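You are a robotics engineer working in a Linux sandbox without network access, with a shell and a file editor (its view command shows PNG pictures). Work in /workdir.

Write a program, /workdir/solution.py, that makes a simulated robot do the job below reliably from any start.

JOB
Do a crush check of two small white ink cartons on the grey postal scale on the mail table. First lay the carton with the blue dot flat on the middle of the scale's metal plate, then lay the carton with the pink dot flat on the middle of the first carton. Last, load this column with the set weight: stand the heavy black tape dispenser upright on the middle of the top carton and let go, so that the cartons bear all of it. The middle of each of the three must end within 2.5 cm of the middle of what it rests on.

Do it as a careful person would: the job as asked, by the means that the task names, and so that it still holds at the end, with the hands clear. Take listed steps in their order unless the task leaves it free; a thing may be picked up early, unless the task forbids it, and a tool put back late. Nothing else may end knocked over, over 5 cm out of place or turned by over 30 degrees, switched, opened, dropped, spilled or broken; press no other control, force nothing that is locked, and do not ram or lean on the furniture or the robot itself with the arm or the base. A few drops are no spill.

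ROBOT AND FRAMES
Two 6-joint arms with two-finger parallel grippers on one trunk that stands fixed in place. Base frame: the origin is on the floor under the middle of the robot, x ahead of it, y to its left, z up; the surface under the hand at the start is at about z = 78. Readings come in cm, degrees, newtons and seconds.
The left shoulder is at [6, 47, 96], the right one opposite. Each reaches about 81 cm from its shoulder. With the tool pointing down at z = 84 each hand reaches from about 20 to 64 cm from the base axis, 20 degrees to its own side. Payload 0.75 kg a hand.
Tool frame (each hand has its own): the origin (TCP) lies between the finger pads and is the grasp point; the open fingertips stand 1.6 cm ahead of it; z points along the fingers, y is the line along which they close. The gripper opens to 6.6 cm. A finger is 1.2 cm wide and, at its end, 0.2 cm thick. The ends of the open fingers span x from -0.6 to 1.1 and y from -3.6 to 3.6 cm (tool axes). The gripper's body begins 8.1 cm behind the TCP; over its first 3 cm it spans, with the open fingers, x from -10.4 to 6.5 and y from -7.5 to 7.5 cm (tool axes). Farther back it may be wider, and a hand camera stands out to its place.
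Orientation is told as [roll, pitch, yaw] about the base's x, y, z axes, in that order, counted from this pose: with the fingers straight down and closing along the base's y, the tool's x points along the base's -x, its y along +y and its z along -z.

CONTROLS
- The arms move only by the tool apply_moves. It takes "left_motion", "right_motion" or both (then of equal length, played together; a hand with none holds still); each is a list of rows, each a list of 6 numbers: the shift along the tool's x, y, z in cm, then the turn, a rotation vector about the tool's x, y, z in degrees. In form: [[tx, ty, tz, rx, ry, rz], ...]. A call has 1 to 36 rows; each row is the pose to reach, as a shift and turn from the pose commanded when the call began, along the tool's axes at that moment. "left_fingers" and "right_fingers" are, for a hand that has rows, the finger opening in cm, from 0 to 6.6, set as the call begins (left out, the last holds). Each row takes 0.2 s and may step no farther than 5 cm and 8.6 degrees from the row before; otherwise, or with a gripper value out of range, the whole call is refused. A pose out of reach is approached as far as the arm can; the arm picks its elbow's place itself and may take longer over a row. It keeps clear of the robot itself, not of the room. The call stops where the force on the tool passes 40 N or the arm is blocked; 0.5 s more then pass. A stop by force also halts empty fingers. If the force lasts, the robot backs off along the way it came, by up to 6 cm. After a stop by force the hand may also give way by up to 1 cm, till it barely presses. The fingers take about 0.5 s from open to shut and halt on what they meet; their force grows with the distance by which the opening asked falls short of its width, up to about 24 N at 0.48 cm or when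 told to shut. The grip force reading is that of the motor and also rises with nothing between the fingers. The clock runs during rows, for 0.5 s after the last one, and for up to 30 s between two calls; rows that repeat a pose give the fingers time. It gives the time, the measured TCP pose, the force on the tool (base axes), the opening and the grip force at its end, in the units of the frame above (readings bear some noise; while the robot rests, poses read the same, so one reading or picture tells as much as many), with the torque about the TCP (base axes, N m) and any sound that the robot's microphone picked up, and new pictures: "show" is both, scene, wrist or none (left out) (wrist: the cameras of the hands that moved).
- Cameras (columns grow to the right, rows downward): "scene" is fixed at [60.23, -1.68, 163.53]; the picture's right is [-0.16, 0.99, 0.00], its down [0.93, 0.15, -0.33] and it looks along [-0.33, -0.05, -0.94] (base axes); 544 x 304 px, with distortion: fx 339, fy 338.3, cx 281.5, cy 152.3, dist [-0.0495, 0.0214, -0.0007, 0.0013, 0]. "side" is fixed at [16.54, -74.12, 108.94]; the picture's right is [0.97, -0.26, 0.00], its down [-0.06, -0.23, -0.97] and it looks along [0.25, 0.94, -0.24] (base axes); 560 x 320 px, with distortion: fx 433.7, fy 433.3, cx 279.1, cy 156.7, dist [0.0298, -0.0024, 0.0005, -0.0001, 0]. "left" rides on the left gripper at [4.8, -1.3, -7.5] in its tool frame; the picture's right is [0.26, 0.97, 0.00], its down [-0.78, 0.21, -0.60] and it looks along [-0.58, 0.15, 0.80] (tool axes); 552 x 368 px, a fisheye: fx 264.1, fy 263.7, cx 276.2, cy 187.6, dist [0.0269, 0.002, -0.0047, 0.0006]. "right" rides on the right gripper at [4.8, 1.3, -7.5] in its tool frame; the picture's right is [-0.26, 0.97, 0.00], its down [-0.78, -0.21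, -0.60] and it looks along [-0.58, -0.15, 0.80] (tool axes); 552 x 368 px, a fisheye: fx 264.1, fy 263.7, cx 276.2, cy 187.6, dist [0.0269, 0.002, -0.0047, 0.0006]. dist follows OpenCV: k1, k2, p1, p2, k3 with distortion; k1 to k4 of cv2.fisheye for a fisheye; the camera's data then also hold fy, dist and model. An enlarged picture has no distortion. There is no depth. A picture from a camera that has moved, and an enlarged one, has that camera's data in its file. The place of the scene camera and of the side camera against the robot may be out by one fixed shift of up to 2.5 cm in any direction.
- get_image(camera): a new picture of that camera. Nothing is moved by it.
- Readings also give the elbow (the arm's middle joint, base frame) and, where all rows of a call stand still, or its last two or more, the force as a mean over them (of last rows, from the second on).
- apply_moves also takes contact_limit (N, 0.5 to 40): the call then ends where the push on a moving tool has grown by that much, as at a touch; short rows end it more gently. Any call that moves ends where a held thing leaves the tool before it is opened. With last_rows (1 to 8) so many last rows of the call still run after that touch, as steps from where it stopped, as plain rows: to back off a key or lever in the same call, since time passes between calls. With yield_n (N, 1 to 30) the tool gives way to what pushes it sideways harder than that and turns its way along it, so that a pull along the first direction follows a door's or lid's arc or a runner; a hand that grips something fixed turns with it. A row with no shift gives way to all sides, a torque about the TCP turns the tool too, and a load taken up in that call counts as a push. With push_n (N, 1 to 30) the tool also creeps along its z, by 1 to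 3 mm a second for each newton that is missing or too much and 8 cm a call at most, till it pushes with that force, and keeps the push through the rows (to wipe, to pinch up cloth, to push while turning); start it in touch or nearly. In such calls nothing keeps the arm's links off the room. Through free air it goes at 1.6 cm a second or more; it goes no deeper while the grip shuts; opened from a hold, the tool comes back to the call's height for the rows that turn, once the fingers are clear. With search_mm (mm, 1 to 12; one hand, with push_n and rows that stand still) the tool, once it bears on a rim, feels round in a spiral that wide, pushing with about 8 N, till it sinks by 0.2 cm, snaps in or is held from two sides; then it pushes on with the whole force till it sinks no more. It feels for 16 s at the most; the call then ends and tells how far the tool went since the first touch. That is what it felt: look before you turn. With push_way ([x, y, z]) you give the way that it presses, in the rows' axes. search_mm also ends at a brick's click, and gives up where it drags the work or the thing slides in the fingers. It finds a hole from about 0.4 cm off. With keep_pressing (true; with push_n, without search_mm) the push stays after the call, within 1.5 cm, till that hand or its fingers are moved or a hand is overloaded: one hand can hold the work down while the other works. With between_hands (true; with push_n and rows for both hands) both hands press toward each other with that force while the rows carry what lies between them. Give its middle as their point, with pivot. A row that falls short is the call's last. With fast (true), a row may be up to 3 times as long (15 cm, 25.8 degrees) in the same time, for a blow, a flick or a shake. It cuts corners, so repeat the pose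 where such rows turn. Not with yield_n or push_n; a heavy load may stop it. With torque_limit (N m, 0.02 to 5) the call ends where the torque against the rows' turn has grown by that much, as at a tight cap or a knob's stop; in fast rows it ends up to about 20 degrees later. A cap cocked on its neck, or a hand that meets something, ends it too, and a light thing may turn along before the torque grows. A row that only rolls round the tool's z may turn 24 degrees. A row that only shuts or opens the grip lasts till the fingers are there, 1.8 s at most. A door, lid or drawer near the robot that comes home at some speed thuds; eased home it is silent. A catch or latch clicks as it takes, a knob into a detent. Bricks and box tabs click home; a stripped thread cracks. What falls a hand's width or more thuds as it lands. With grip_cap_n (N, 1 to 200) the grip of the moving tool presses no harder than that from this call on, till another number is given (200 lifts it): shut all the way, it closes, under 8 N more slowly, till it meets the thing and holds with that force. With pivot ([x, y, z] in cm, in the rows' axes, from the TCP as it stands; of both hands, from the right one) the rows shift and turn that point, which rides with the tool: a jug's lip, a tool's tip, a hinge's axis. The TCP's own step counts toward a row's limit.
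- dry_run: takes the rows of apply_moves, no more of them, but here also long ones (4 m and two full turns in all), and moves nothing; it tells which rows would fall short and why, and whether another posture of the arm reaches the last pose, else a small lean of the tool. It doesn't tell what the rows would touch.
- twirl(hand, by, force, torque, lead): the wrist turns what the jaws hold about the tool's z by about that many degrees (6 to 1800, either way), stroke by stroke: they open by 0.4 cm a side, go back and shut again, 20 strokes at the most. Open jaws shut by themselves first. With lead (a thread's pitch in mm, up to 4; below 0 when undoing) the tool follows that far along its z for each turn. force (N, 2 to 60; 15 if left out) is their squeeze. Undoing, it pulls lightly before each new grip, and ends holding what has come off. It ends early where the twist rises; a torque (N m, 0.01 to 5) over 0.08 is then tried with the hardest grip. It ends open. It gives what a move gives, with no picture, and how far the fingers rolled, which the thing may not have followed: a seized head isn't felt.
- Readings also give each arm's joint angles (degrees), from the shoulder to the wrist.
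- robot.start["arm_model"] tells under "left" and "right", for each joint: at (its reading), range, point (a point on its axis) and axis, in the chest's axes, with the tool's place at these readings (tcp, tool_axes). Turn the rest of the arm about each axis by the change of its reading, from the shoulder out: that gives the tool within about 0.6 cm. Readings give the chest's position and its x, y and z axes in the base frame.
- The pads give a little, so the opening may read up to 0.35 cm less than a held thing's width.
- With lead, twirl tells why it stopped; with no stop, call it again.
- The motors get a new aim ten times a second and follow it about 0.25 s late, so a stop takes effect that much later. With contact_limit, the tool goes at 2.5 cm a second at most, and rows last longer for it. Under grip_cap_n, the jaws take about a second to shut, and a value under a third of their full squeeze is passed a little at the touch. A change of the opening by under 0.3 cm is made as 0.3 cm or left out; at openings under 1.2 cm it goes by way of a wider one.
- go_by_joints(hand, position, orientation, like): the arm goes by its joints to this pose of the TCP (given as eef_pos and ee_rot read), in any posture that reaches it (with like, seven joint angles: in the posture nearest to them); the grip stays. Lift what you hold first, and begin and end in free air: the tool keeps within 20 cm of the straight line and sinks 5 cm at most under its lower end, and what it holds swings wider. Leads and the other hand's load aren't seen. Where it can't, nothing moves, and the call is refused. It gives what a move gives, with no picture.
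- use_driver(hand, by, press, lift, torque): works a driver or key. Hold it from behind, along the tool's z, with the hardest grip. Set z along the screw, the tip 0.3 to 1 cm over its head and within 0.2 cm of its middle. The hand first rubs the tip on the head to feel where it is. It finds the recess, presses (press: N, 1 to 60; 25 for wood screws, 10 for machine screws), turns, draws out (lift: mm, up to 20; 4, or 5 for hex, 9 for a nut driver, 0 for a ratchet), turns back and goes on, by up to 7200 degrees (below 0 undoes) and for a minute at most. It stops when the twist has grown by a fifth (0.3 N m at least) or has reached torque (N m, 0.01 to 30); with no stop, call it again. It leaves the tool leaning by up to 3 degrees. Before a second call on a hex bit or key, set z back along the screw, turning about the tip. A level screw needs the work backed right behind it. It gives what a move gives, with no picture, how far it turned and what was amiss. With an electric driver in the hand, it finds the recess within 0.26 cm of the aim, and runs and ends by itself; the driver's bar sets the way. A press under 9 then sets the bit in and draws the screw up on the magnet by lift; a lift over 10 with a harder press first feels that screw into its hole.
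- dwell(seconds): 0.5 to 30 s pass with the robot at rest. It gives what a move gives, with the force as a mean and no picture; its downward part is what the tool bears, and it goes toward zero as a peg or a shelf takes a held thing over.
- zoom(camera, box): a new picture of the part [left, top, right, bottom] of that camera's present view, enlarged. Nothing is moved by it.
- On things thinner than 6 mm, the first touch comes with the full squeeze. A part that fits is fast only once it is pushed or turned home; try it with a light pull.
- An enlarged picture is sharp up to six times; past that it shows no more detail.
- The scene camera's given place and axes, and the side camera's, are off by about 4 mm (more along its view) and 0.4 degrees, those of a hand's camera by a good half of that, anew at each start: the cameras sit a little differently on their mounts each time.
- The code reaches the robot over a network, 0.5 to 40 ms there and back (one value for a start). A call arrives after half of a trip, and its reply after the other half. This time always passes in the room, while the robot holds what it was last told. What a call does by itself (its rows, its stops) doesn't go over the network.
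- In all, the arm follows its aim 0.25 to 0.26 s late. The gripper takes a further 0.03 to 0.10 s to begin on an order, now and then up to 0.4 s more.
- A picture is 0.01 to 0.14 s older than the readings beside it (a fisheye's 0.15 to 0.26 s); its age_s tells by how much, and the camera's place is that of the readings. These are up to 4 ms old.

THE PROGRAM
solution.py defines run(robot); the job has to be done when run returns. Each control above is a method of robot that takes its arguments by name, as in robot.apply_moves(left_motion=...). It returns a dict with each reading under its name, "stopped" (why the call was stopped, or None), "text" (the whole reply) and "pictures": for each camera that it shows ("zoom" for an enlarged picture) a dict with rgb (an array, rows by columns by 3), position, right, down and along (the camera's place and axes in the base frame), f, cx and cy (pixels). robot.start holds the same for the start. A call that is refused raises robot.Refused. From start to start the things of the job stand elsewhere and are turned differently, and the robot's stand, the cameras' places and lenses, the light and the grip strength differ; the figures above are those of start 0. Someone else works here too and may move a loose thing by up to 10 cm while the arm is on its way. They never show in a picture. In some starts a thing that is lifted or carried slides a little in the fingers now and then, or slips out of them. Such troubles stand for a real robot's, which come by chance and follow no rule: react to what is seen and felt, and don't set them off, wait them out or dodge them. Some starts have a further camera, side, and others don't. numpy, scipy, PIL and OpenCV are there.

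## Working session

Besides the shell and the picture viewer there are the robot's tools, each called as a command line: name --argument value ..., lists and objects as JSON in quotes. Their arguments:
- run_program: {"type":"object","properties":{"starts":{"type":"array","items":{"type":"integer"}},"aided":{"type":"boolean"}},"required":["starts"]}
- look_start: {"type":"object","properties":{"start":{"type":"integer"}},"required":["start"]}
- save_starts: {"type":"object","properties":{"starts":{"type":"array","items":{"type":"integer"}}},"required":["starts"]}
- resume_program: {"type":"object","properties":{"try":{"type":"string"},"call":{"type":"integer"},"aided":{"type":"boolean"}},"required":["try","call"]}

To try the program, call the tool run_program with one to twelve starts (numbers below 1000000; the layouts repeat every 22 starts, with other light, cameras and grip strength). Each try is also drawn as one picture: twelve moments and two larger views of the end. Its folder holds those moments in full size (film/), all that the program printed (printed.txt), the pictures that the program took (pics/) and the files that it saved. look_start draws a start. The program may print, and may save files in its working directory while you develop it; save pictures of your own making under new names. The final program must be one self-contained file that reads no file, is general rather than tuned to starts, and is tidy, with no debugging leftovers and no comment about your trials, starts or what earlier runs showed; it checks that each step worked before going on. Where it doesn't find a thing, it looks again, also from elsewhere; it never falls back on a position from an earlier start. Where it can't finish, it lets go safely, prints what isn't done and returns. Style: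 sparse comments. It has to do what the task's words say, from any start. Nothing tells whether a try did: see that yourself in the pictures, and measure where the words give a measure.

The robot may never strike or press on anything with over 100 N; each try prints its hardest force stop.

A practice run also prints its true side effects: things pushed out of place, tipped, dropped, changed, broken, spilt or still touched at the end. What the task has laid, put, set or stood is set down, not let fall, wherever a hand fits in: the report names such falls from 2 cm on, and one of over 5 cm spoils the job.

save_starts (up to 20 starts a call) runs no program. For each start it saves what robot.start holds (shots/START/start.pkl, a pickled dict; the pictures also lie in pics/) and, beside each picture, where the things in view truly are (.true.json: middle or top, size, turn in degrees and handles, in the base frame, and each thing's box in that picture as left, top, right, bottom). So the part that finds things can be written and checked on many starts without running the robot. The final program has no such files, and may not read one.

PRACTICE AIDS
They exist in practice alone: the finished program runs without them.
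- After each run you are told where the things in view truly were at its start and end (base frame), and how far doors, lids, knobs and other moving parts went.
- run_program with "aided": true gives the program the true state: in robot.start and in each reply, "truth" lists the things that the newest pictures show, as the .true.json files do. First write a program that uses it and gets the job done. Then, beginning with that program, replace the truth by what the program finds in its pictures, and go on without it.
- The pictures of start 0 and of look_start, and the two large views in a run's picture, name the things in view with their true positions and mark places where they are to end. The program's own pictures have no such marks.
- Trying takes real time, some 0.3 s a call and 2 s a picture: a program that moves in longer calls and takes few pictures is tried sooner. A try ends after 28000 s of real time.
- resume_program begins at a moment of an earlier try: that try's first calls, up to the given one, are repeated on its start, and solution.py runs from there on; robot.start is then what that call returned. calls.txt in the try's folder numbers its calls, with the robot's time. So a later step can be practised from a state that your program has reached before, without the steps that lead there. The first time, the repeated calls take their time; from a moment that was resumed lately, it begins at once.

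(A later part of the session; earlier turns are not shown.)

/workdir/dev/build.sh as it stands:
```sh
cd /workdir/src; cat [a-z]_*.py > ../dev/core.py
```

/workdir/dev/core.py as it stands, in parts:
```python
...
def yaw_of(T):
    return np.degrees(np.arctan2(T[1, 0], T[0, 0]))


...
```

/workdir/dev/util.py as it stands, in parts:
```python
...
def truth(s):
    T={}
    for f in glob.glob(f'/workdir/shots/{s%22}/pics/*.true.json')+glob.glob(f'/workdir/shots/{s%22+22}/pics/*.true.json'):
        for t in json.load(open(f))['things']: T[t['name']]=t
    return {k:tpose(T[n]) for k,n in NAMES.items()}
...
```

```bash
cd /workdir; cat dev/t_scene.py; cat solution.py; cat dev/cam.py; ls shots/0 shots/0/pics; cat shots/0/pics/000_scene.true.json | head -c 3000
```

```text
from util import *
import time
for s in range(int(sys.argv[1]),int(sys.argv[2])):
    d=pickle.load(open(f'/workdir/shots/{s}/start.pkl','rb')); G=truth(s); v=View(d['pictures']['scene']); out=f'{s:2d}'; t0=time.time()
    for k,th in things().items():
        r=search(v,th,(22,72,-50,40),78,(5,5,.7,.7,.7,20))
        if r is None: out+=f' | {k} None'; continue
        e=err(r.pose,G[k],k in('blue','pink')); out+=f' | {k[0]} {e[0]:5.1f}{e[1]:5.1f}{e[2]:5.1f}{e[5]:4.0f} q{r.mark:.2f} {r.rim:.2f}'
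    print(out,f'{time.time()-t0:.1f}s')
import sys
sys.path.insert(0,'/workdir/dev')
from exp import *
def drag(link,arm,th,T,head,d,depth):
    G=grasp(0,2.4,35,head)
    arm.settle(up(T@G,6)); T=measure(arm,th,T,True); arm.fingers(0)
    tgt=T@G; arm.settle(up(tgt,1.2)); f0=None
    for i in range(1,8):
        t=up(tgt,1.2-.35*i); z=arm.tool[2,3]; arm.follow([t],learn=i<3); f=arm.read('ft_force')[2]; print('  down %.2f %.2f'%(1.2-.35*i,arm.tool[2,3]-tgt[2,3]),f)
        if i>2 and arm.tool[2,3]-t[2,3]>.2: break
    base=up(tgt,arm.tool[2,3]-tgt[2,3]-depth)
    for k in range(1,4):
        arm.follow([pose(np.r_[d,0]*(k-1+j/3)/3)@base for j in (1,2,3)],learn=False); print('  drag',arm.tool[:3,3]-tgt[:3,3],arm.read('ft_force'))
    arm.line(up(arm.tool,6)); arm.fingers(6.6); T=measure(arm,th,pose(np.r_[d,0])@T,True); print(tru(link,th.name)); return levelled(T,78)
def run(robot):
    link=Link(robot); th=things(); L,R=Arm(link,'left'),Arm(link,'right')
    G={k:tpose([t for t in robot.start['truth'] if t['name']==n][0]) for k,n in NAMES.items()}
    L.anchor(); print(link.now['time'],L.slack()); R.anchor(); print(R.slack())
    R.line(pose((25,-45,105))@TOOL_DOWN); print(R.slack())
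    L.line(up(G['pink']@grasp(0,2.4,35,-40),13))
    T=drag(link,L,th['pink'],G['pink'],-40,np.array([-2,-4.]),.3)
    T=drag(link,L,th['pink'],T,-40,np.array([-7,0.]),.6)
    print(L.lag)
import numpy as np, cv2
class Cam:
    def __init__(s,p):
        s.p=p; s.pos=np.array(p['position'],float)
        R=np.array([p['right'],p['down'],p['along']],float).T
        u,_,v=np.linalg.svd(R); s.R=u@v
        s.f=np.array([p['f'],p.get('fy',p['f'])]); s.c=np.array([p['cx'],p['cy']]); s.model=p.get('model'); s.d=np.array(p.get('dist',[0]*5),float)
        s.rgb=p.get('rgb')
    def proj(s,P):
        Q=(np.asarray(P,float)-s.pos)@s.R
        if s.model=='fisheye':
            r=np.hypot(Q[...,0],Q[...,1])+1e-9; t=np.arctan2(r,Q[...,2]); k=s.d
            td=t*(1+k[0]*t**2+k[1]*t**4+k[2]*t**6+k[3]*t**8)
            xy=Q[...,:2]*(td/r)[...,None]
        else:
            x,y=Q[...,0]/Q[...,2],Q[...,1]/Q[...,2]; k1,k2,p1,p2,k3=s.d; r2=x*x+y*y; g=1+k1*r2+k2*r2**2+k3*r2**3
            xy=np.stack([x*g+2*p1*x*y+p2*(r2+2*x*x),y*g+p1*(r2+2*y*y)+2*p2*x*y],-1)
        return xy*s.f+s.c
    def plane(s,o,u,v,ur,vr,res):
        U,V=np.meshgrid(np.arange(ur[0],ur[1],res),np.arange(vr[0],vr[1],res))
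        P=np.array(o)+U[...,None]*np.array(u)+V[...,None]*np.array(v)
        m=s.proj(P).astype('float32')
        return cv2.remap(s.rgb,m[...,0],m[...,1],cv2.INTER_CUBIC)
def grid(im,ur,vr,res,step=1,gamma=1):
    im=(255*(im[:,:,::-1]/255.)**gamma).astype('uint8').copy(); ov=im.copy()
    for u in np.arange(np.ceil(ur[0]),ur[1],step):
        x=int(round((u-ur[0])/res)); cv2.line(ov,(x,0),(x,im.shape[0]),(0,255,0) if u else (0,0,255),1); cv2.putText(im,f'{u:g}',(x+1,10),0,0.35,(0,0,255),1)
    for v in np.arange(np.ceil(vr[0]),vr[1],step):
        y=int(round((v-vr[0])/res)); cv2.line(ov,(0,y),(im.shape[1],y),(0,255,0) if v else (0,0,255),1); cv2.putText(im,f'{v:g}',(1,y-2),0,0.35,(0,0,255),1)
    return cv2.addWeighted(im,0.75,ov,0.25,0)
def tile(ims,n):
    H=max(i.shape[0] for i in ims);W=max(i.shape[1] for i in ims)
    ims=[cv2.copyMakeBorder(i,0,H-i.shape[0],0,W-i.shape[1],0) for i in ims]
    while len(ims)%n: ims.append(ims[0]*0)
    return np.vstack([np.hstack(ims[i:i+n]) for i in range(0,len(ims),n)])
shots/0:
pics
start.pkl

shots/0/pics:
000_left.json
000_left.png
000_left.true.json
000_right.json
000_right.png
000_right.true.json
000_scene.json
000_scene.png
000_scene.true.json
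000_side.json
000_side.png
000_side.true.json
{"time_s": 0.0, "things": [{"name": "cyan ink box", "centre": [38.6, -12.2, 79.2], "size": [6.0, 9.0, 2.4], "yaw": 90.0, "tilt": 0, "foot_top_z": [78.0, 80.4], "box": [238, 159, 269, 199]}, {"name": "postal scale pan", "top": [51.0, 12.0, 82.4], "size": [20.0, 18.0], "yaw": -90.0}, {"name": "magenta ink box", "centre": [36.0, -4.0, 79.2], "size": [6.0, 9.0, 2.4], "yaw": 90.0, "tilt": 0, "foot_top_z": [78.0, 80.4], "box": [273, 155, 301, 194]}, {"name": "tape dispenser", "centre": [39.5, -29.1, 81.6], "size": [15.0, 5.8, 7.2], "yaw": -180.0, "tilt": 0, "foot_top_z": [78.0, 85.2], "box": [165, 143, 205, 203]}, {"name": "postal scale unit switch", "centre": [38.8, 5.0, 81.5], "handles": [[37.8, 5.0, 81.9]], "moves": "turns", "axis": [0.0, -1.0, 0.0], "pivot": [38.8, 5.0, 81.4], "now": -7.0, "shut_open": [-7.0, 7.0], "box": [318, 182, 326, 194]}, {"name": "postal scale tare button", "centre": [38.8, 17.2, 81.3], "handles": [[38.8, 17.2, 81.6]], "moves": "slides", "axis": [0.0, 0.0, -1.0], "now": -0.0, "shut_open": [0.0, 0.2], "box": [367, 192, 377, 199]}, {"name": "disc duplicator check button", "centre": [64.7, -22.3, 95.5], "handles": [[64.4, -22.3, 95.5]], "moves": "slides", "axis": [1.0, 0.0, 0.0], "now": -0.0, "shut_open": [0.0, 0.2], "box": [160, 279, 176, 285]}, {"name": "disc duplicator copy button", "centre": [64.7, -19.0, 95.5], "handles": [[64.4, -19.0, 95.5]], "moves": "slides", "axis": [1.0, 0.0, 0.0], "now": -0.0, "shut_open": [0.0, 0.2], "box": [179, 283, 192, 288]}, {"name": "postal scale power button", "centre": [38.8, 19.8, 81.3], "handles": [[38.8, 19.8, 81.6]], "moves": "slides", "axis": [0.0, 0.0, -1.0], "now": -0.0, "shut_open": [0.0, 0.2], "box": [379, 194, 386, 200]}, {"name": "disc duplicator power switch",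 "centre": [69.0, -22.0, 98.5], "handles": [[68.0, -22.0, 98.9]], "moves": "turns", "axis": [0.0, -1.0, 0.0], "pivot": [69.0, -22.0, 98.4], "now": -7.0, "shut_open": [-7.0, 7.0], "box": [152, 300, 165, 314]}, {"name": "scale pan", "centre": [51.0, 12.0, 82.1], "moves": "slides", "axis": [0.0, 0.0, -1.0], "now": 0.05, "shut_open": [-0.1, 0.7], "box": [298, 198, 392, 292]}, {"name": "postal scale", "centre": [48.0, 12.0, 79.5], "size": [20.0, 24.0, 3.0], "yaw": -90.0, "tilt": 0, "foot_top_z": [78.0, 81.0], "box": [298, 177, 390, 275]}, {"name": "blunt pencil", "centre": [52.0, -35.2, 78.4], "size": [17.5, 0.7, 0.7], "yaw": -93.0, "tilt": 0, "foot_top_z": [78.0, 78.7], "box": [119, 208, 186, 225]}, {"name": "blunt pencil", "centre": [55.0, -35.2, 78.4], "size": [17.5, 0.7, 0.7], "yaw": -84.0, "tilt": 0, "foot_top_z": [78.0, 78.7], "box": [114, 226, 184, 233]}, {"name": "duplicator master tray", "centre": [70.7, -16.0, 87.3], "handles": [[63.1, -16.0, 88.2]], "moves": "slides", "axis": [-1.0, 0.0, 0.0], "now": 0.0, "shut_open": [0.0, 14.5], "box": [170, 273, 246, 297]}, {"name": "disc duplicator", "centre": [75.5, -16.0, 88.0], "size": [18.0, 21.0, 20.0], "yaw": -90.0, "tilt": 0, "foot_top_z": [78.0, 98.0], "box": [141, 281, 25
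```

View /workdir/start0/pics/000_scene.png

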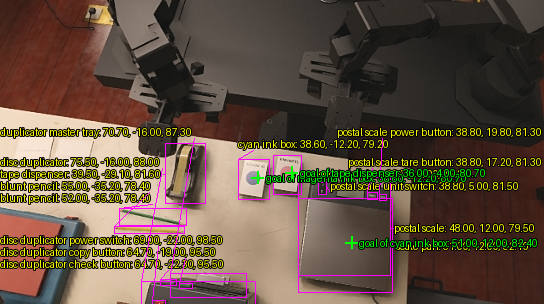

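```bash
cd /workdir/dev; sh build.sh; cat > t_lay.py <<'E'
from util import *
for s in range(22):
    G=truth(s); print(s,' '.join(f"{k}({T[0,3]:.1f},{T[1,3]:.1f},{yaw_of(T):.0f})" for k,T in G.items()))
E
python t_lay.py; python t_scene.py 0 40
```

```text
0 blue(38.6,-12.2,0) pink(36.0,-4.0,0) disp(39.5,-29.1,0) scale(51.0,12.0,0)
1 blue(39.9,-10.4,0) pink(47.9,0.1,0) disp(37.1,-21.3,0) scale(51.0,17.0,0)
2 blue(33.7,-7.9,0) pink(56.2,2.2,0) disp(39.2,-20.2,0) scale(51.0,17.0,0)
3 blue(37.6,-2.0,0) pink(54.4,2.1,0) disp(50.8,-12.9,0) scale(56.0,17.0,0)
4 blue(33.5,0.7,0) pink(51.6,0.6,0) disp(54.5,-9.1,0) scale(51.0,22.0,0)
5 blue(36.8,-3.2,0) pink(55.4,-4.9,0) disp(43.2,-19.1,0) scale(51.0,12.0,0)
6 blue(38.0,-10.5,0) pink(43.0,-3.2,0) disp(36.4,-21.7,0) scale(51.0,12.0,0)
7 blue(34.2,-5.3,0) pink(47.7,-1.8,0) disp(40.2,-12.6,0) scale(51.0,17.0,0)
8 blue(44.8,-7.6,0) pink(55.6,-20.2,0) disp(41.9,-17.9,0) scale(51.0,12.0,0)
9 blue(45.2,-1.1,0) pink(56.4,-11.6,0) disp(36.4,-9.9,0) scale(51.0,17.0,0)
10 blue(39.5,-3.9,0) pink(53.6,2.3,0) disp(52.6,-12.3,0) scale(51.0,17.0,0)
11 blue(33.6,-14.5,0) pink(50.9,0.9,0) disp(39.3,-25.4,0) scale(51.0,17.0,0)
12 blue(32.9,-1.9,0) pink(46.4,1.2,0) disp(44.4,-12.9,0) scale(51.0,17.0,0)
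13 blue(37.9,5.2,0) pink(56.5,6.0,0) disp(46.5,-6.7,0) scale(51.0,22.0,0)
14 blue(42.3,-4.8,0) pink(58.9,1.4,0) disp(43.3,-13.5,0) scale(51.0,17.0,0)
15 blue(33.9,-16.1,0) pink(50.5,-9.3,0) disp(41.6,-23.8,0) scale(51.0,12.0,0)
16 blue(34.9,-13.5,0) pink(56.9,-19.3,0) disp(41.1,-33.2,0) scale(51.0,12.0,0)
17 blue(43.8,-8.9,0) pink(58.3,-17.4,0) disp(36.9,-30.4,0) scale(51.0,12.0,0)
18 blue(36.7,-2.7,0) pink(57.3,-14.7,0) disp(35.8,-18.4,0) scale(51.0,17.0,0)
19 blue(32.8,-13.1,0) pink(55.5,-6.2,0) disp(39.5,-32.5,0) scale(51.0,12.0,0)
20 blue(32.9,-7.8,0) pink(47.8,-4.5,0) disp(37.9,-20.6,0) scale(51.0,12.0,0)
21 blue(32.3,-2.7,0) pink(55.2,2.7,0) disp(43.9,-10.3,0) scale(51.0,17.0,0)
 0 | b   0.1 -0.4  0.0 -86 q0.94 0.48 | p   0.4 -0.1  0.3   0 q1.00 1.00 | d   1.5 -0.6 -0.0   1 q0.70 0.60 | s   0.7 -0.0  0.9  -0 q1.00 0.95 2.1s
 1 | b  -1.5  0.3  0.1   0 q0.88 0.63 | p  -1.9  0.5  0.3  -0 q1.00 1.00 | d  -0.9 -0.3 -0.2   3 q0.72 0.61 | s  -2.0  0.7  0.8  -0 q0.86 0.88 2.1s
 2 | b  33.4-20.8 -0.1  43 q0.66 0.43 | p  -1.8  0.6  0.7  -0 q1.00 1.00 | d  32.7 -5.1  0.0-175 q0.59 0.29 | s  -1.9  0.8  1.2  -0 q1.00 1.00 2.0s
 3 | b  -0.1  1.5 -0.2  84 q0.73 0.70 | p   0.4  1.8  0.3   0 q1.00 1.00 | d   2.1  1.6 -0.4 180 q0.93 0.84 | s   0.4  1.7  1.0   0 q1.00 1.00 1.7s
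 4 | b  -1.1 -1.7  0.6   0 q0.48 1.00 | p   2.5-47.5  0.0 -89 q0.59 0.58 | d  -0.4 -2.3 -0.3   2 q0.75 0.75 | s  28.3-33.4 -0.4  -2 q0.64 0.42 2.0s
 5 | b  -1.1 -1.8  0.2  -0 q0.50 0.99 | p  -0.9 -1.9  0.3  -1 q1.00 1.00 | d  -1.1 -2.1 -0.1  -1 q1.00 0.57 | s  -0.8 -1.8  0.5  -0 q1.00 1.00 2.2s
 6 | b  -0.3  1.5 -0.1 -83 q0.94 0.46 | p   0.1  1.4 -0.2   0 q1.00 1.00 | d   1.3  1.4  0.0 177 q0.78 0.61 | s  29.7-26.9 -0.2   1 q1.00 0.79 2.0s
 7 | b   0.0  0.3  0.7  -0 q0.56 1.00 | p   0.4  0.3  0.3   0 q1.00 1.00 | d   0.6 -0.1 -0.4  -0 q0.77 0.89 | s -24.2  1.5  0.1-180 q0.77 0.66 1.9s
 8 | b   0.3 -1.3  0.0   0 q0.71 1.00 | p  12.7 -8.7  0.0  90 q0.58 0.53 | d   1.6 -1.6 -0.1   1 q0.84 0.75 | s   0.6 -1.0  0.7  -0 q1.00 0.99 2.0s
 9 | b  -1.1  0.8  0.5   1 q1.00 1.00 | p  -0.9  0.7  0.6   0 q1.00 0.99 | d  -1.3  0.4  0.0   1 q1.00 0.60 | s  -0.9  1.1  1.3   0 q1.00 1.00 2.1s
10 | b  -0.6  1.9  0.4  -0 q0.56 1.00 | p  -0.4  1.9  0.5  -0 q1.00 1.00 | d  -2.1  1.6 -0.1   2 q0.92 0.71 | s  -0.3  1.8  1.4  -0 q1.00 0.98 2.2s
11 | b   9.1-10.7 -0.1   2 q0.44 0.86 | p  -1.4 -0.3  0.0   0 q1.00 1.00 | d  33.5-24.3 -0.0-180 q0.41 0.61 | s -10.0-30.5 -0.1  92 q0.84 0.33 2.3s
12 | b  18.0-11.8 -0.1  82 q0.57 0.75 | p   0.5 -2.6  0.1   0 q1.00 1.00 | d   0.4 -2.9 -0.2  -0 q1.00 0.67 | s   0.7 -2.4  0.7  -0 q1.00 1.00 2.4s
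13 | b  -0.2  0.2 -0.0 -90 q0.46 0.57 | p   0.1  0.7  0.5   1 q1.00 1.00 | d   0.2  0.3 -0.2   1 q0.84 0.67 | s  -0.1  0.9  0.8   1 q1.00 0.90 2.1s
14 | b   0.9 -1.1  0.3  -0 q1.00 1.00 | p   1.1 -1.0  0.6  -0 q1.00 1.00 | d   1.9 -1.4 -0.1   1 q0.86 0.74 | s   1.2 -1.0  1.3  -0 q1.00 0.98 2.0s
15 | b  -2.0  0.0  0.3  -0 q0.96 1.00 | p  -1.9 -0.2 -0.0  -0 q1.00 0.99 | d  -2.0 -0.3 -0.1   0 q0.79 0.77 | s  -1.8  0.1  0.3  -0 q1.00 0.97 2.3s
16 | b  -0.7  0.8  0.3  -0 q0.58 0.79 | p   0.1  0.6  0.5  -0 q1.00 1.00 | d   1.0  0.5  0.2  -1 q0.84 0.61 | s   0.1  1.0  0.7  -0 q1.00 0.94 2.2s
17 | b -16.7-37.3  0.1 -21 q1.00 0.54 | p  -0.1 -1.2  0.2  -0 q1.00 0.85 | d  -1.8 -1.5 -0.3  -0 q0.81 0.74 | s  -0.3 -1.0  0.7  -0 q1.00 0.62 2.1s
18 | b   0.9 -0.5  0.0 -90 q0.90 0.76 | p   1.3 -0.0  0.2   1 q1.00 1.00 | d   3.7 -0.2 -0.0-176 q0.92 0.54 | s -16.2-25.2 -0.2  84 q0.56 0.53 2.1s
19 | b -10.2 42.0  0.1  -5 q0.43 0.63 | p  -1.0  1.0  0.7   0 q1.00 1.00 | d  -0.3  0.4 -0.2   1 q0.86 0.63 | s -25.3  5.0  0.2 163 q0.50 0.47 1.8s
20 | b   0.1 -0.8  0.3  -0 q0.87 1.00 | p   0.1 -0.9 -0.0  -0 q1.00 1.00 | d  -0.1 -1.0 -0.2  -0 q0.96 0.68 | s   0.2 -0.8  0.3  -0 q1.00 0.96 2.2s
21 | b  -0.0 -2.8  0.3   0 q0.77 1.00 | p   0.3 -2.6  0.3   1 q1.00 1.00 | d   0.3 -3.0 -0.1   1 q0.98 0.68 | s -39.3-50.4 -0.1 161 q0.65 0.41 1.9s
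22 | b  -1.6 -0.2  0.3   1 q0.56 1.00 | p  -1.6 -0.1  0.6   0 q1.00 1.00 | d  -3.0 -0.4 -0.1  -3 q0.93 0.51 | s  -1.9  0.6 -0.6   0 q1.00 0.74 2.0s
23 | b  -1.7 -0.0  0.2   1 q0.94 0.99 | p  -1.8  0.1  0.1   1 q1.00 1.00 | d  -0.5 -0.4  0.0   4 q0.88 0.52 | s  -1.9  0.3  0.5   1 q1.00 0.98 2.3s
24 | b   1.0 -1.3 -0.1  -1 q0.81 0.74 | p -27.7 24.0 -0.0  68 q0.75 0.66 | d   1.4 -1.4  0.1  -0 q0.61 1.00 | s   1.3 -0.7  0.7   0 q1.00 0.96 2.2s
25 | b  -1.1 -0.9  0.3   0 q1.00 1.00 | p  -0.9 -0.9  0.3   0 q1.00 1.00 | d  -0.9 -1.1 -0.1   0 q0.96 0.68 | s  -1.0 -0.8  0.6   0 q1.00 0.97 1.9s
26 | b  -1.8  1.5  0.2   0 q1.00 0.93 | p  -1.4  1.4  0.6  -0 q1.00 1.00 | d  -1.3  1.3  0.7  -0 q0.98 0.97 | s  -1.6  1.8  1.0   0 q1.00 0.95 2.3s
27 | b  -0.9  0.9  0.5  -0 q0.98 1.00 | p  -0.7  0.9  0.5   0 q1.00 1.00 | d   0.2  0.4 -0.2   2 q0.89 0.60 | s  -0.8  0.9  1.0  -0 q1.00 0.90 2.3s
28 | b  -0.9  0.1  0.4   0 q0.90 1.00 | p  -0.9  0.2  0.6   0 q1.00 1.00 | d   0.3 -0.1 -0.2   1 q0.80 0.69 | s  -0.7  0.0  1.2   0 q1.00 0.98 2.0s
29 | b   1.0  0.4  0.3  -0 q0.94 0.81 | p   1.5  0.5  0.5   0 q1.00 1.00 | d   2.4  0.0 -0.2   2 q0.71 0.56 | s -23.8-26.1 -0.1-160 q0.52 0.44 2.2s
30 | b   1.5  0.9  0.7  -0 q0.44 1.00 | p   1.7  0.6  0.7  -0 q1.00 1.00 | d   1.4  0.7 -0.0  -1 q0.96 0.98 | s   1.5  0.9  1.6  -0 q1.00 0.79 2.2s
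31 | b -22.3-30.7 -0.0  88 q0.77 0.78 | p   2.4 -1.0  0.5  -1 q1.00 1.00 | d   2.0 -1.0 -0.0   0 q0.80 0.66 | s -39.1-19.6  0.0 178 q0.50 0.60 2.1s
32 | b   0.8 -2.0  0.0  -0 q0.85 0.99 | p   0.9 -1.9  0.5   0 q1.00 1.00 | d   1.0 -2.2 -0.0   1 q0.94 0.85 | s   0.8 -1.8  0.5  -0 q1.00 1.00 2.1s
33 | b   1.6 -0.9  0.6   0 q0.54 1.00 | p   1.9 -0.7  0.5   0 q1.00 1.00 | d   2.9 -1.3 -0.0   1 q0.68 0.70 | s   1.6 -0.1 -0.4   0 q1.00 0.67 2.2s
34 | b  -7.1 27.0  0.1  74 q0.88 0.57 | p  -1.7  0.4  0.1  -0 q1.00 1.00 | d  -1.7  0.2 -0.5   0 q0.78 0.82 | s  -7.5 26.5  0.0  84 q0.64 0.54 2.3s
35 | b  -0.0 -1.9  0.2   0 q1.00 1.00 | p   0.1 -1.9  0.3   0 q1.00 1.00 | d   0.2 -2.2 -0.0   0 q0.98 0.71 | s -12.1 12.6  0.2  45 q0.43 0.48 2.0s
36 | b   0.4 -1.2  0.5   0 q1.00 1.00 | p   0.7 -1.1  0.7  -0 q1.00 1.00 | d   1.5 -1.5 -0.1   1 q0.93 0.70 | s   0.7 -1.0  1.1  -0 q1.00 0.96 1.9s
37 | b  -7.6-24.7  0.1 -87 q0.94 0.65 | p   1.8 -0.4  0.5   0 q1.00 1.00 | d   5.0 -1.1 -0.1 179 q0.62 0.54 | s -21.3-28.8  0.2 -64 q0.45 0.50 2.1s
38 | b -11.3-24.6 -0.1  -2 q0.77 0.71 | p   0.6 -1.3  0.2  -0 q1.00 1.00 | d   1.5 -1.3  0.3  -1 q0.84 0.57 | s   0.6 -0.9  0.6  -0 q1.00 0.93 2.1s
39 | b   1.5 -1.1  0.5  -0 q0.96 1.00 | p   1.8 -1.3  0.4  -0 q1.00 0.83 | d   0.1 -1.7 -0.3  -1 q0.86 0.74 | s   1.5 -0.7  0.9   0 q1.00 0.83 2.0s
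```

```bash
cd /workdir/dev; cat > t0.py <<'E'
from util import *
d=pickle.load(open('/workdir/shots/0/start.pkl','rb'))
print(d.keys())
for k,v in d['arm_model']['left'].items(): print(k,v)
print(d['arm_model']['right']['range'],d['arm_model']['right']['axis'])
for s in range(40):
    d=pickle.load(open(f'/workdir/shots/{s}/start.pkl','rb')); p=d['pictures']['scene']; q=d['pictures'].get('side')
    print(s,np.round(p['position']),np.round(p['along'],1),p['rgb'].shape[:2],round(p['f']),'| side',np.round(q['position']),'|',np.round(d['left_eef_pos']),np.round(d['right_eef_pos']))
E
python t0.py; ls ../runs/006_start16/pics | head; cat ../runs/006_start16/pics/*zoom*.json | head -c 900; cat ../runs/006_start16/calls.txt | head -20
```

```text
dict_keys(['stopped', 'text', 'time', 'left_eef_pos', 'left_ee_rot', 'left_ft_force', 'left_moment', 'left_opening', 'left_grip_force', 'left_joint angles', 'left_elbow', 'right_eef_pos', 'right_ee_rot', 'right_ft_force', 'right_moment', 'right_opening', 'right_grip_force', 'right_joint angles', 'right_elbow', 'chest position', 'chest axes', 'pictures', 'arm_model'])
at [62.06, 29.8, 0.0, 43.79, 0.04, 107.23, 61.99]
range [[-175.0, 175.0], [-104.0, 70.0], [0.0, 0.0], [2.0, 178.0], [-175.0, 175.0], [-105.0, 126.0], [-175.0, 175.0]]
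point [[6.0, 47.0, -4.81], [6.0, 47.0, 0.0], [6.0, 47.0, 0.0], [15.41, 29.26, 23.07], [24.4, 12.31, 28.72], [28.89, 3.84, 31.54], [28.81, 3.97, 21.07]]
axis [[0.0, 0.0, -1.0], [0.8835, 0.4685, 0.0], [0.0, 0.0, 0.0], [0.8835, 0.4685, 0.0], [-0.4494, 0.8475, -0.2824], [0.8835, 0.4684, -0.0006], [0.0072, -0.0124, 0.9999]]
slides [False, False, False, False, False, False, False]
tcp [28.75, 4.08, 11.57]
tool_axes [[-1.0, 0.0005, 0.0064], [0.0006, 0.9999, 0.0124], [-0.0064, 0.0124, -0.9999]]
[[-175.0, 175.0], [-104.0, 70.0], [0.0, 0.0], [2.0, 178.0], [-175.0, 175.0], [-105.0, 126.0], [-175.0, 175.0]] [[0.0, 0.0, 1.0], [-0.6463, 0.7631, 0.0], [0.0, 0.0, 0.0], [-0.6463, 0.7631, 0.0], [0.7626, 0.6459, 0.0355], [-0.6463, 0.7631, -0.0003], [-0.0083, -0.0075, -0.9999]]
0 [ 60.  -2. 164.] [-0.3 -0.1 -0.9] (304, 544) 339 | side [ 17. -74. 109.] | [ 29.   4. 108.] [ 36. -22. 106.]
1 [ 44.  12. 169.] [-0.2 -0.2 -1. ] (304, 544) 320 | side [ 75.  64. 109.] | [ 34.  11. 103.] [ 41. -20. 100.]
2 [ 56.  19. 162.] [-0.3 -0.3 -0.9] (304, 544) 341 | side [-12. -48. 120.] | [ 33.  12. 105.] [ 26. -13. 108.]
3 [ 65.  -6. 162.] [-0.3  0.1 -0.9] (304, 544) 340 | side [ 57. -59. 124.] | [ 31.  17. 106.] [ 28.  -8. 108.]
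4 [ 16.  24. 169.] [ 0.3 -0.3 -0.9] (304, 544) 401 | side [ 31.  83. 123.] | [39. 15. 96.] [ 34. -11.  98.]
5 [ 56.   9. 162.] [-0.3 -0.2 -0.9] (304, 544) 366 | side [ 54.  67. 112.] | [ 33.  14. 104.] [ 32. -15. 104.]
6 [  9.  -8. 162.] [ 0.3  0.1 -0.9] (304, 544) 343 | side [ 26.  67. 119.] | [ 28.   9. 107.] [ 35. -24. 103.]
7 [ 12.   1. 162.] [ 0.3 -0.  -1. ] (304, 544) 351 | side [ -8. -50. 111.] | [ 33.  14. 104.] [ 37. -19.  99.]
8 [ 77.   9. 199.] [-0.3 -0.1 -0.9] (304, 544) 401 | side [ 57.  73. 106.] | [ 34.   9. 102.] [ 36. -21. 100.]
9 [ 65.  18. 166.] [-0.3 -0.2 -0.9] (304, 544) 374 | side [ 75.  67. 122.] | [ 34.  11. 104.] [ 27. -11. 106.]
10 [ 61.  -3. 165.] [-0.3  0.1 -1. ] (304, 544) 352 | side [ 30. -64. 120.] | [ 32.  15. 105.] [ 34. -11.  99.]
11 [ 63.  23. 197.] [-0.3 -0.2 -0.9] (304, 544) 401 | side [  49. -100.  138.] | [ 34.  11. 104.] [ 38. -17.  99.]
12 [ 69.  19. 194.] [-0.3 -0.2 -0.9] (304, 544) 401 | side [ 79.  55. 115.] | [ 33.  12. 101.] [ 37. -19. 101.]
13 [ 46.  21. 164.] [-0.1 -0.2 -1. ] (304, 544) 356 | side [ 49.  77. 112.] | [ 26.  13. 108.] [ 33. -13. 102.]
14 [ 61.  -1. 164.] [-0.3  0.  -1. ] (304, 544) 357 | side [ 77.  97. 136.] | [ 34.  11. 104.] [ 32. -15. 107.]
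15 [ 56.  13. 162.] [-0.3 -0.2 -0.9] (304, 544) 339 | side [ 29. -73. 106.] | [ 35.   5. 103.] [ 36. -22. 106.]
16 [ 55.  11. 165.] [-0.2 -0.2 -0.9] (304, 544) 341 | side [ 68.  60. 109.] | [ 35.   4. 101.] [ 36. -31. 105.]
17 [ 43.  -7. 169.] [-0.1  0.  -1. ] (304, 544) 337 | side [ 12.  64. 107.] | [35.  4. 96.] [ 39. -31. 108.]
18 [ 52.   9. 171.] [-0.2 -0.2 -1. ] (304, 544) 349 | side [ 68.  73. 107.] | [ 33.  12. 101.] [ 36. -21. 101.]
19 [ 62.  -7. 164.] [-0.4 -0.  -0.9] (304, 544) 324 | side [ 27. -80. 109.] | [35.  4. 96.] [ 36. -22. 107.]
20 [ 60.   4. 161.] [-0.4 -0.1 -0.9] (304, 544) 312 | side [ 66.  60. 114.] | [ 33.  13. 104.] [ 37. -20. 100.]
21 [ 46.  25. 200.] [-0.1 -0.2 -1. ] (304, 544) 401 | side [ 79.  57. 122.] | [ 31.  17. 107.] [ 27. -10. 106.]
22 [ 49.  -1. 166.] [-0.2 -0.1 -1. ] (304, 544) 343 | side [ 19. -76. 105.] | [ 28.   7. 108.] [ 35. -23. 106.]
23 [ 62.  15. 164.] [-0.4 -0.2 -0.9] (304, 544) 328 | side [ 79.  60. 115.] | [ 26.  12. 108.] [ 37. -19. 100.]
24 [ 25.  23. 164.] [ 0.1 -0.3 -0.9] (304, 544) 352 | side [ 27. -67. 116.] | [ 34.  10. 101.] [ 32. -15. 106.]
25 [ 55.   8. 166.] [-0.2 -0.1 -1. ] (304, 544) 327 | side [ 64. -59. 116.] | [ 33.  13. 103.] [ 27. -12. 107.]
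26 [ 50. -12. 168.] [-0.2  0.2 -1. ] (304, 544) 335 | side [-20.  56. 125.] | [ 40.  24. 101.] [ 34. -11.  99.]
27 [ 57.  -3. 163.] [-0.3  0.  -1. ] (304, 544) 334 | side [ 62.  61. 121.] | [ 28.   9. 106.] [ 32. -15. 101.]
28 [ 63. -14. 160.] [-0.4  0.2 -0.9] (304, 544) 396 | side [ 59.  59. 120.] | [ 28.   9. 105.] [ 43. -30. 104.]
29 [ 45.  15. 165.] [-0.1 -0.2 -1. ] (304, 544) 338 | side [ 77.  61. 113.] | [ 31.  16. 106.] [ 33. -14. 100.]
30 [ 40. -22. 166.] [-0.1  0.2 -1. ] (304, 544) 360 | side [-17. -44. 123.] | [ 35.   7. 104.] [ 43. -33. 104.]
31 [ 41.  18. 171.] [ 0.  -0.2 -1. ] (304, 544) 367 | side [ 32.  78. 123.] | [ 27.  11. 106.] [ 32. -15. 101.]
32 [ 57.   4. 167.] [-0.3  0.  -1. ] (304, 544) 366 | side [  8. -61. 110.] | [ 40.  22. 102.] [ 32. -15. 104.]
33 [ 52.   7. 166.] [-0.3 -0.1 -1. ] (304, 544) 314 | side [ 56.  67. 115.] | [ 34.   8. 102.] [ 35. -23. 100.]
34 [ 40.   5. 166.] [-0.1 -0.1 -1. ] (304, 544) 320 | side [ 28. -98. 120.] | [ 37.  19. 102.] [ 33. -12. 104.]
35 [ 32.  16. 166.] [ 0.1 -0.2 -1. ] (304, 544) 401 | side [ 24. -56. 117.] | [ 35.  23. 104.] [ 27. -10. 107.]
36 [ 66.   2. 162.] [-0.4  0.  -0.9] (304, 544) 351 | side [ 51.  72. 119.] | [ 27.  10. 108.] [ 33. -12. 101.]
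37 [ 38.   8. 166.] [-0.1 -0.1 -1. ] (304, 544) 352 | side [ 70.  57. 116.] | [ 28.   8. 105.] [ 34. -24. 102.]
38 [ 54.   8. 166.] [-0.3 -0.2 -0.9] (304, 544) 345 | side [ 80.  53. 109.] | [ 35.   6. 100.] [ 35. -34. 100.]
39 [ 44.  -4. 169.] [-0.1 -0.  -1. ] (304, 544) 342 | side [ 70.  55. 125.] | [ 35.   3. 100.] [ 40. -33.  99.]
000_left.json
000_left.png
000_right.json
000_right.png
000_scene.json
000_scene.png
000_side.json
000_side.png
005_zoom.json
005_zoom.png
{"position": [27.32, -12.31, 92.38], "right": [0.241, 0.967, 0.0823], "down": [0.52, -0.2003, 0.8303], "along": [0.8195, -0.1573, -0.5511], "f": 426.8, "cx": 266.0, "cy": 456.7, "age_s": 0.193}{"position": [27.34, -11.94, 88.26], "right": [0.2721, 0.959, 0.08], "down": [0.5486, -0.223, 0.8058], "along": [0.7906, -0.1753, -0.5867], "f": 398.4, "cx": 285.0, "cy": 447.0, "age_s": 0.201}{"position": [27.57, -12.07, 88.66], "right": [0.2763, 0.9547, 0.1101], "down": [0.547, -0.2505, 0.7988], "along": [0.7902, -0.1604, -0.5914], "f": 391.0, "cx": 289.9, "cy": 445.1, "age_s": 0.187}{"position": [27.64, -12.06, 87.16], "right": [0.2782, 0.9534, 0.1163], "down": [0.544, -0.2563, 0.799], "along": [0.7915, -0.1591, -0.5901], "f": 359.6, "cx": 311.0, "cy": 418.6, "age_s": 0.182}{"position": [27.72, -12.12, 86.24], "right": [0.2782, 0.9529, 0.1206], "down": [0.5425, -0.2596, 0.799], "along": [0.7926,1 4.6 s apply_moves
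2 7.3 s apply_moves
3 9.2 s apply_moves
4 9.2 s zoom
5 11.5 s apply_moves
6 11.5 s zoom
7 12.5 s apply_moves
8 13.4 s apply_moves
9 14.3 s apply_moves
10 15.2 s apply_moves
11 15.2 s zoom
12 16.4 s apply_moves
13 17.3 s apply_moves
14 18.2 s apply_moves
15 19.1 s apply_moves
16 19.1 s zoom
17 20.3 s apply_moves
18 20.3 s zoom
19 22.0 s apply_moves
20 24.1 s apply_moves
```

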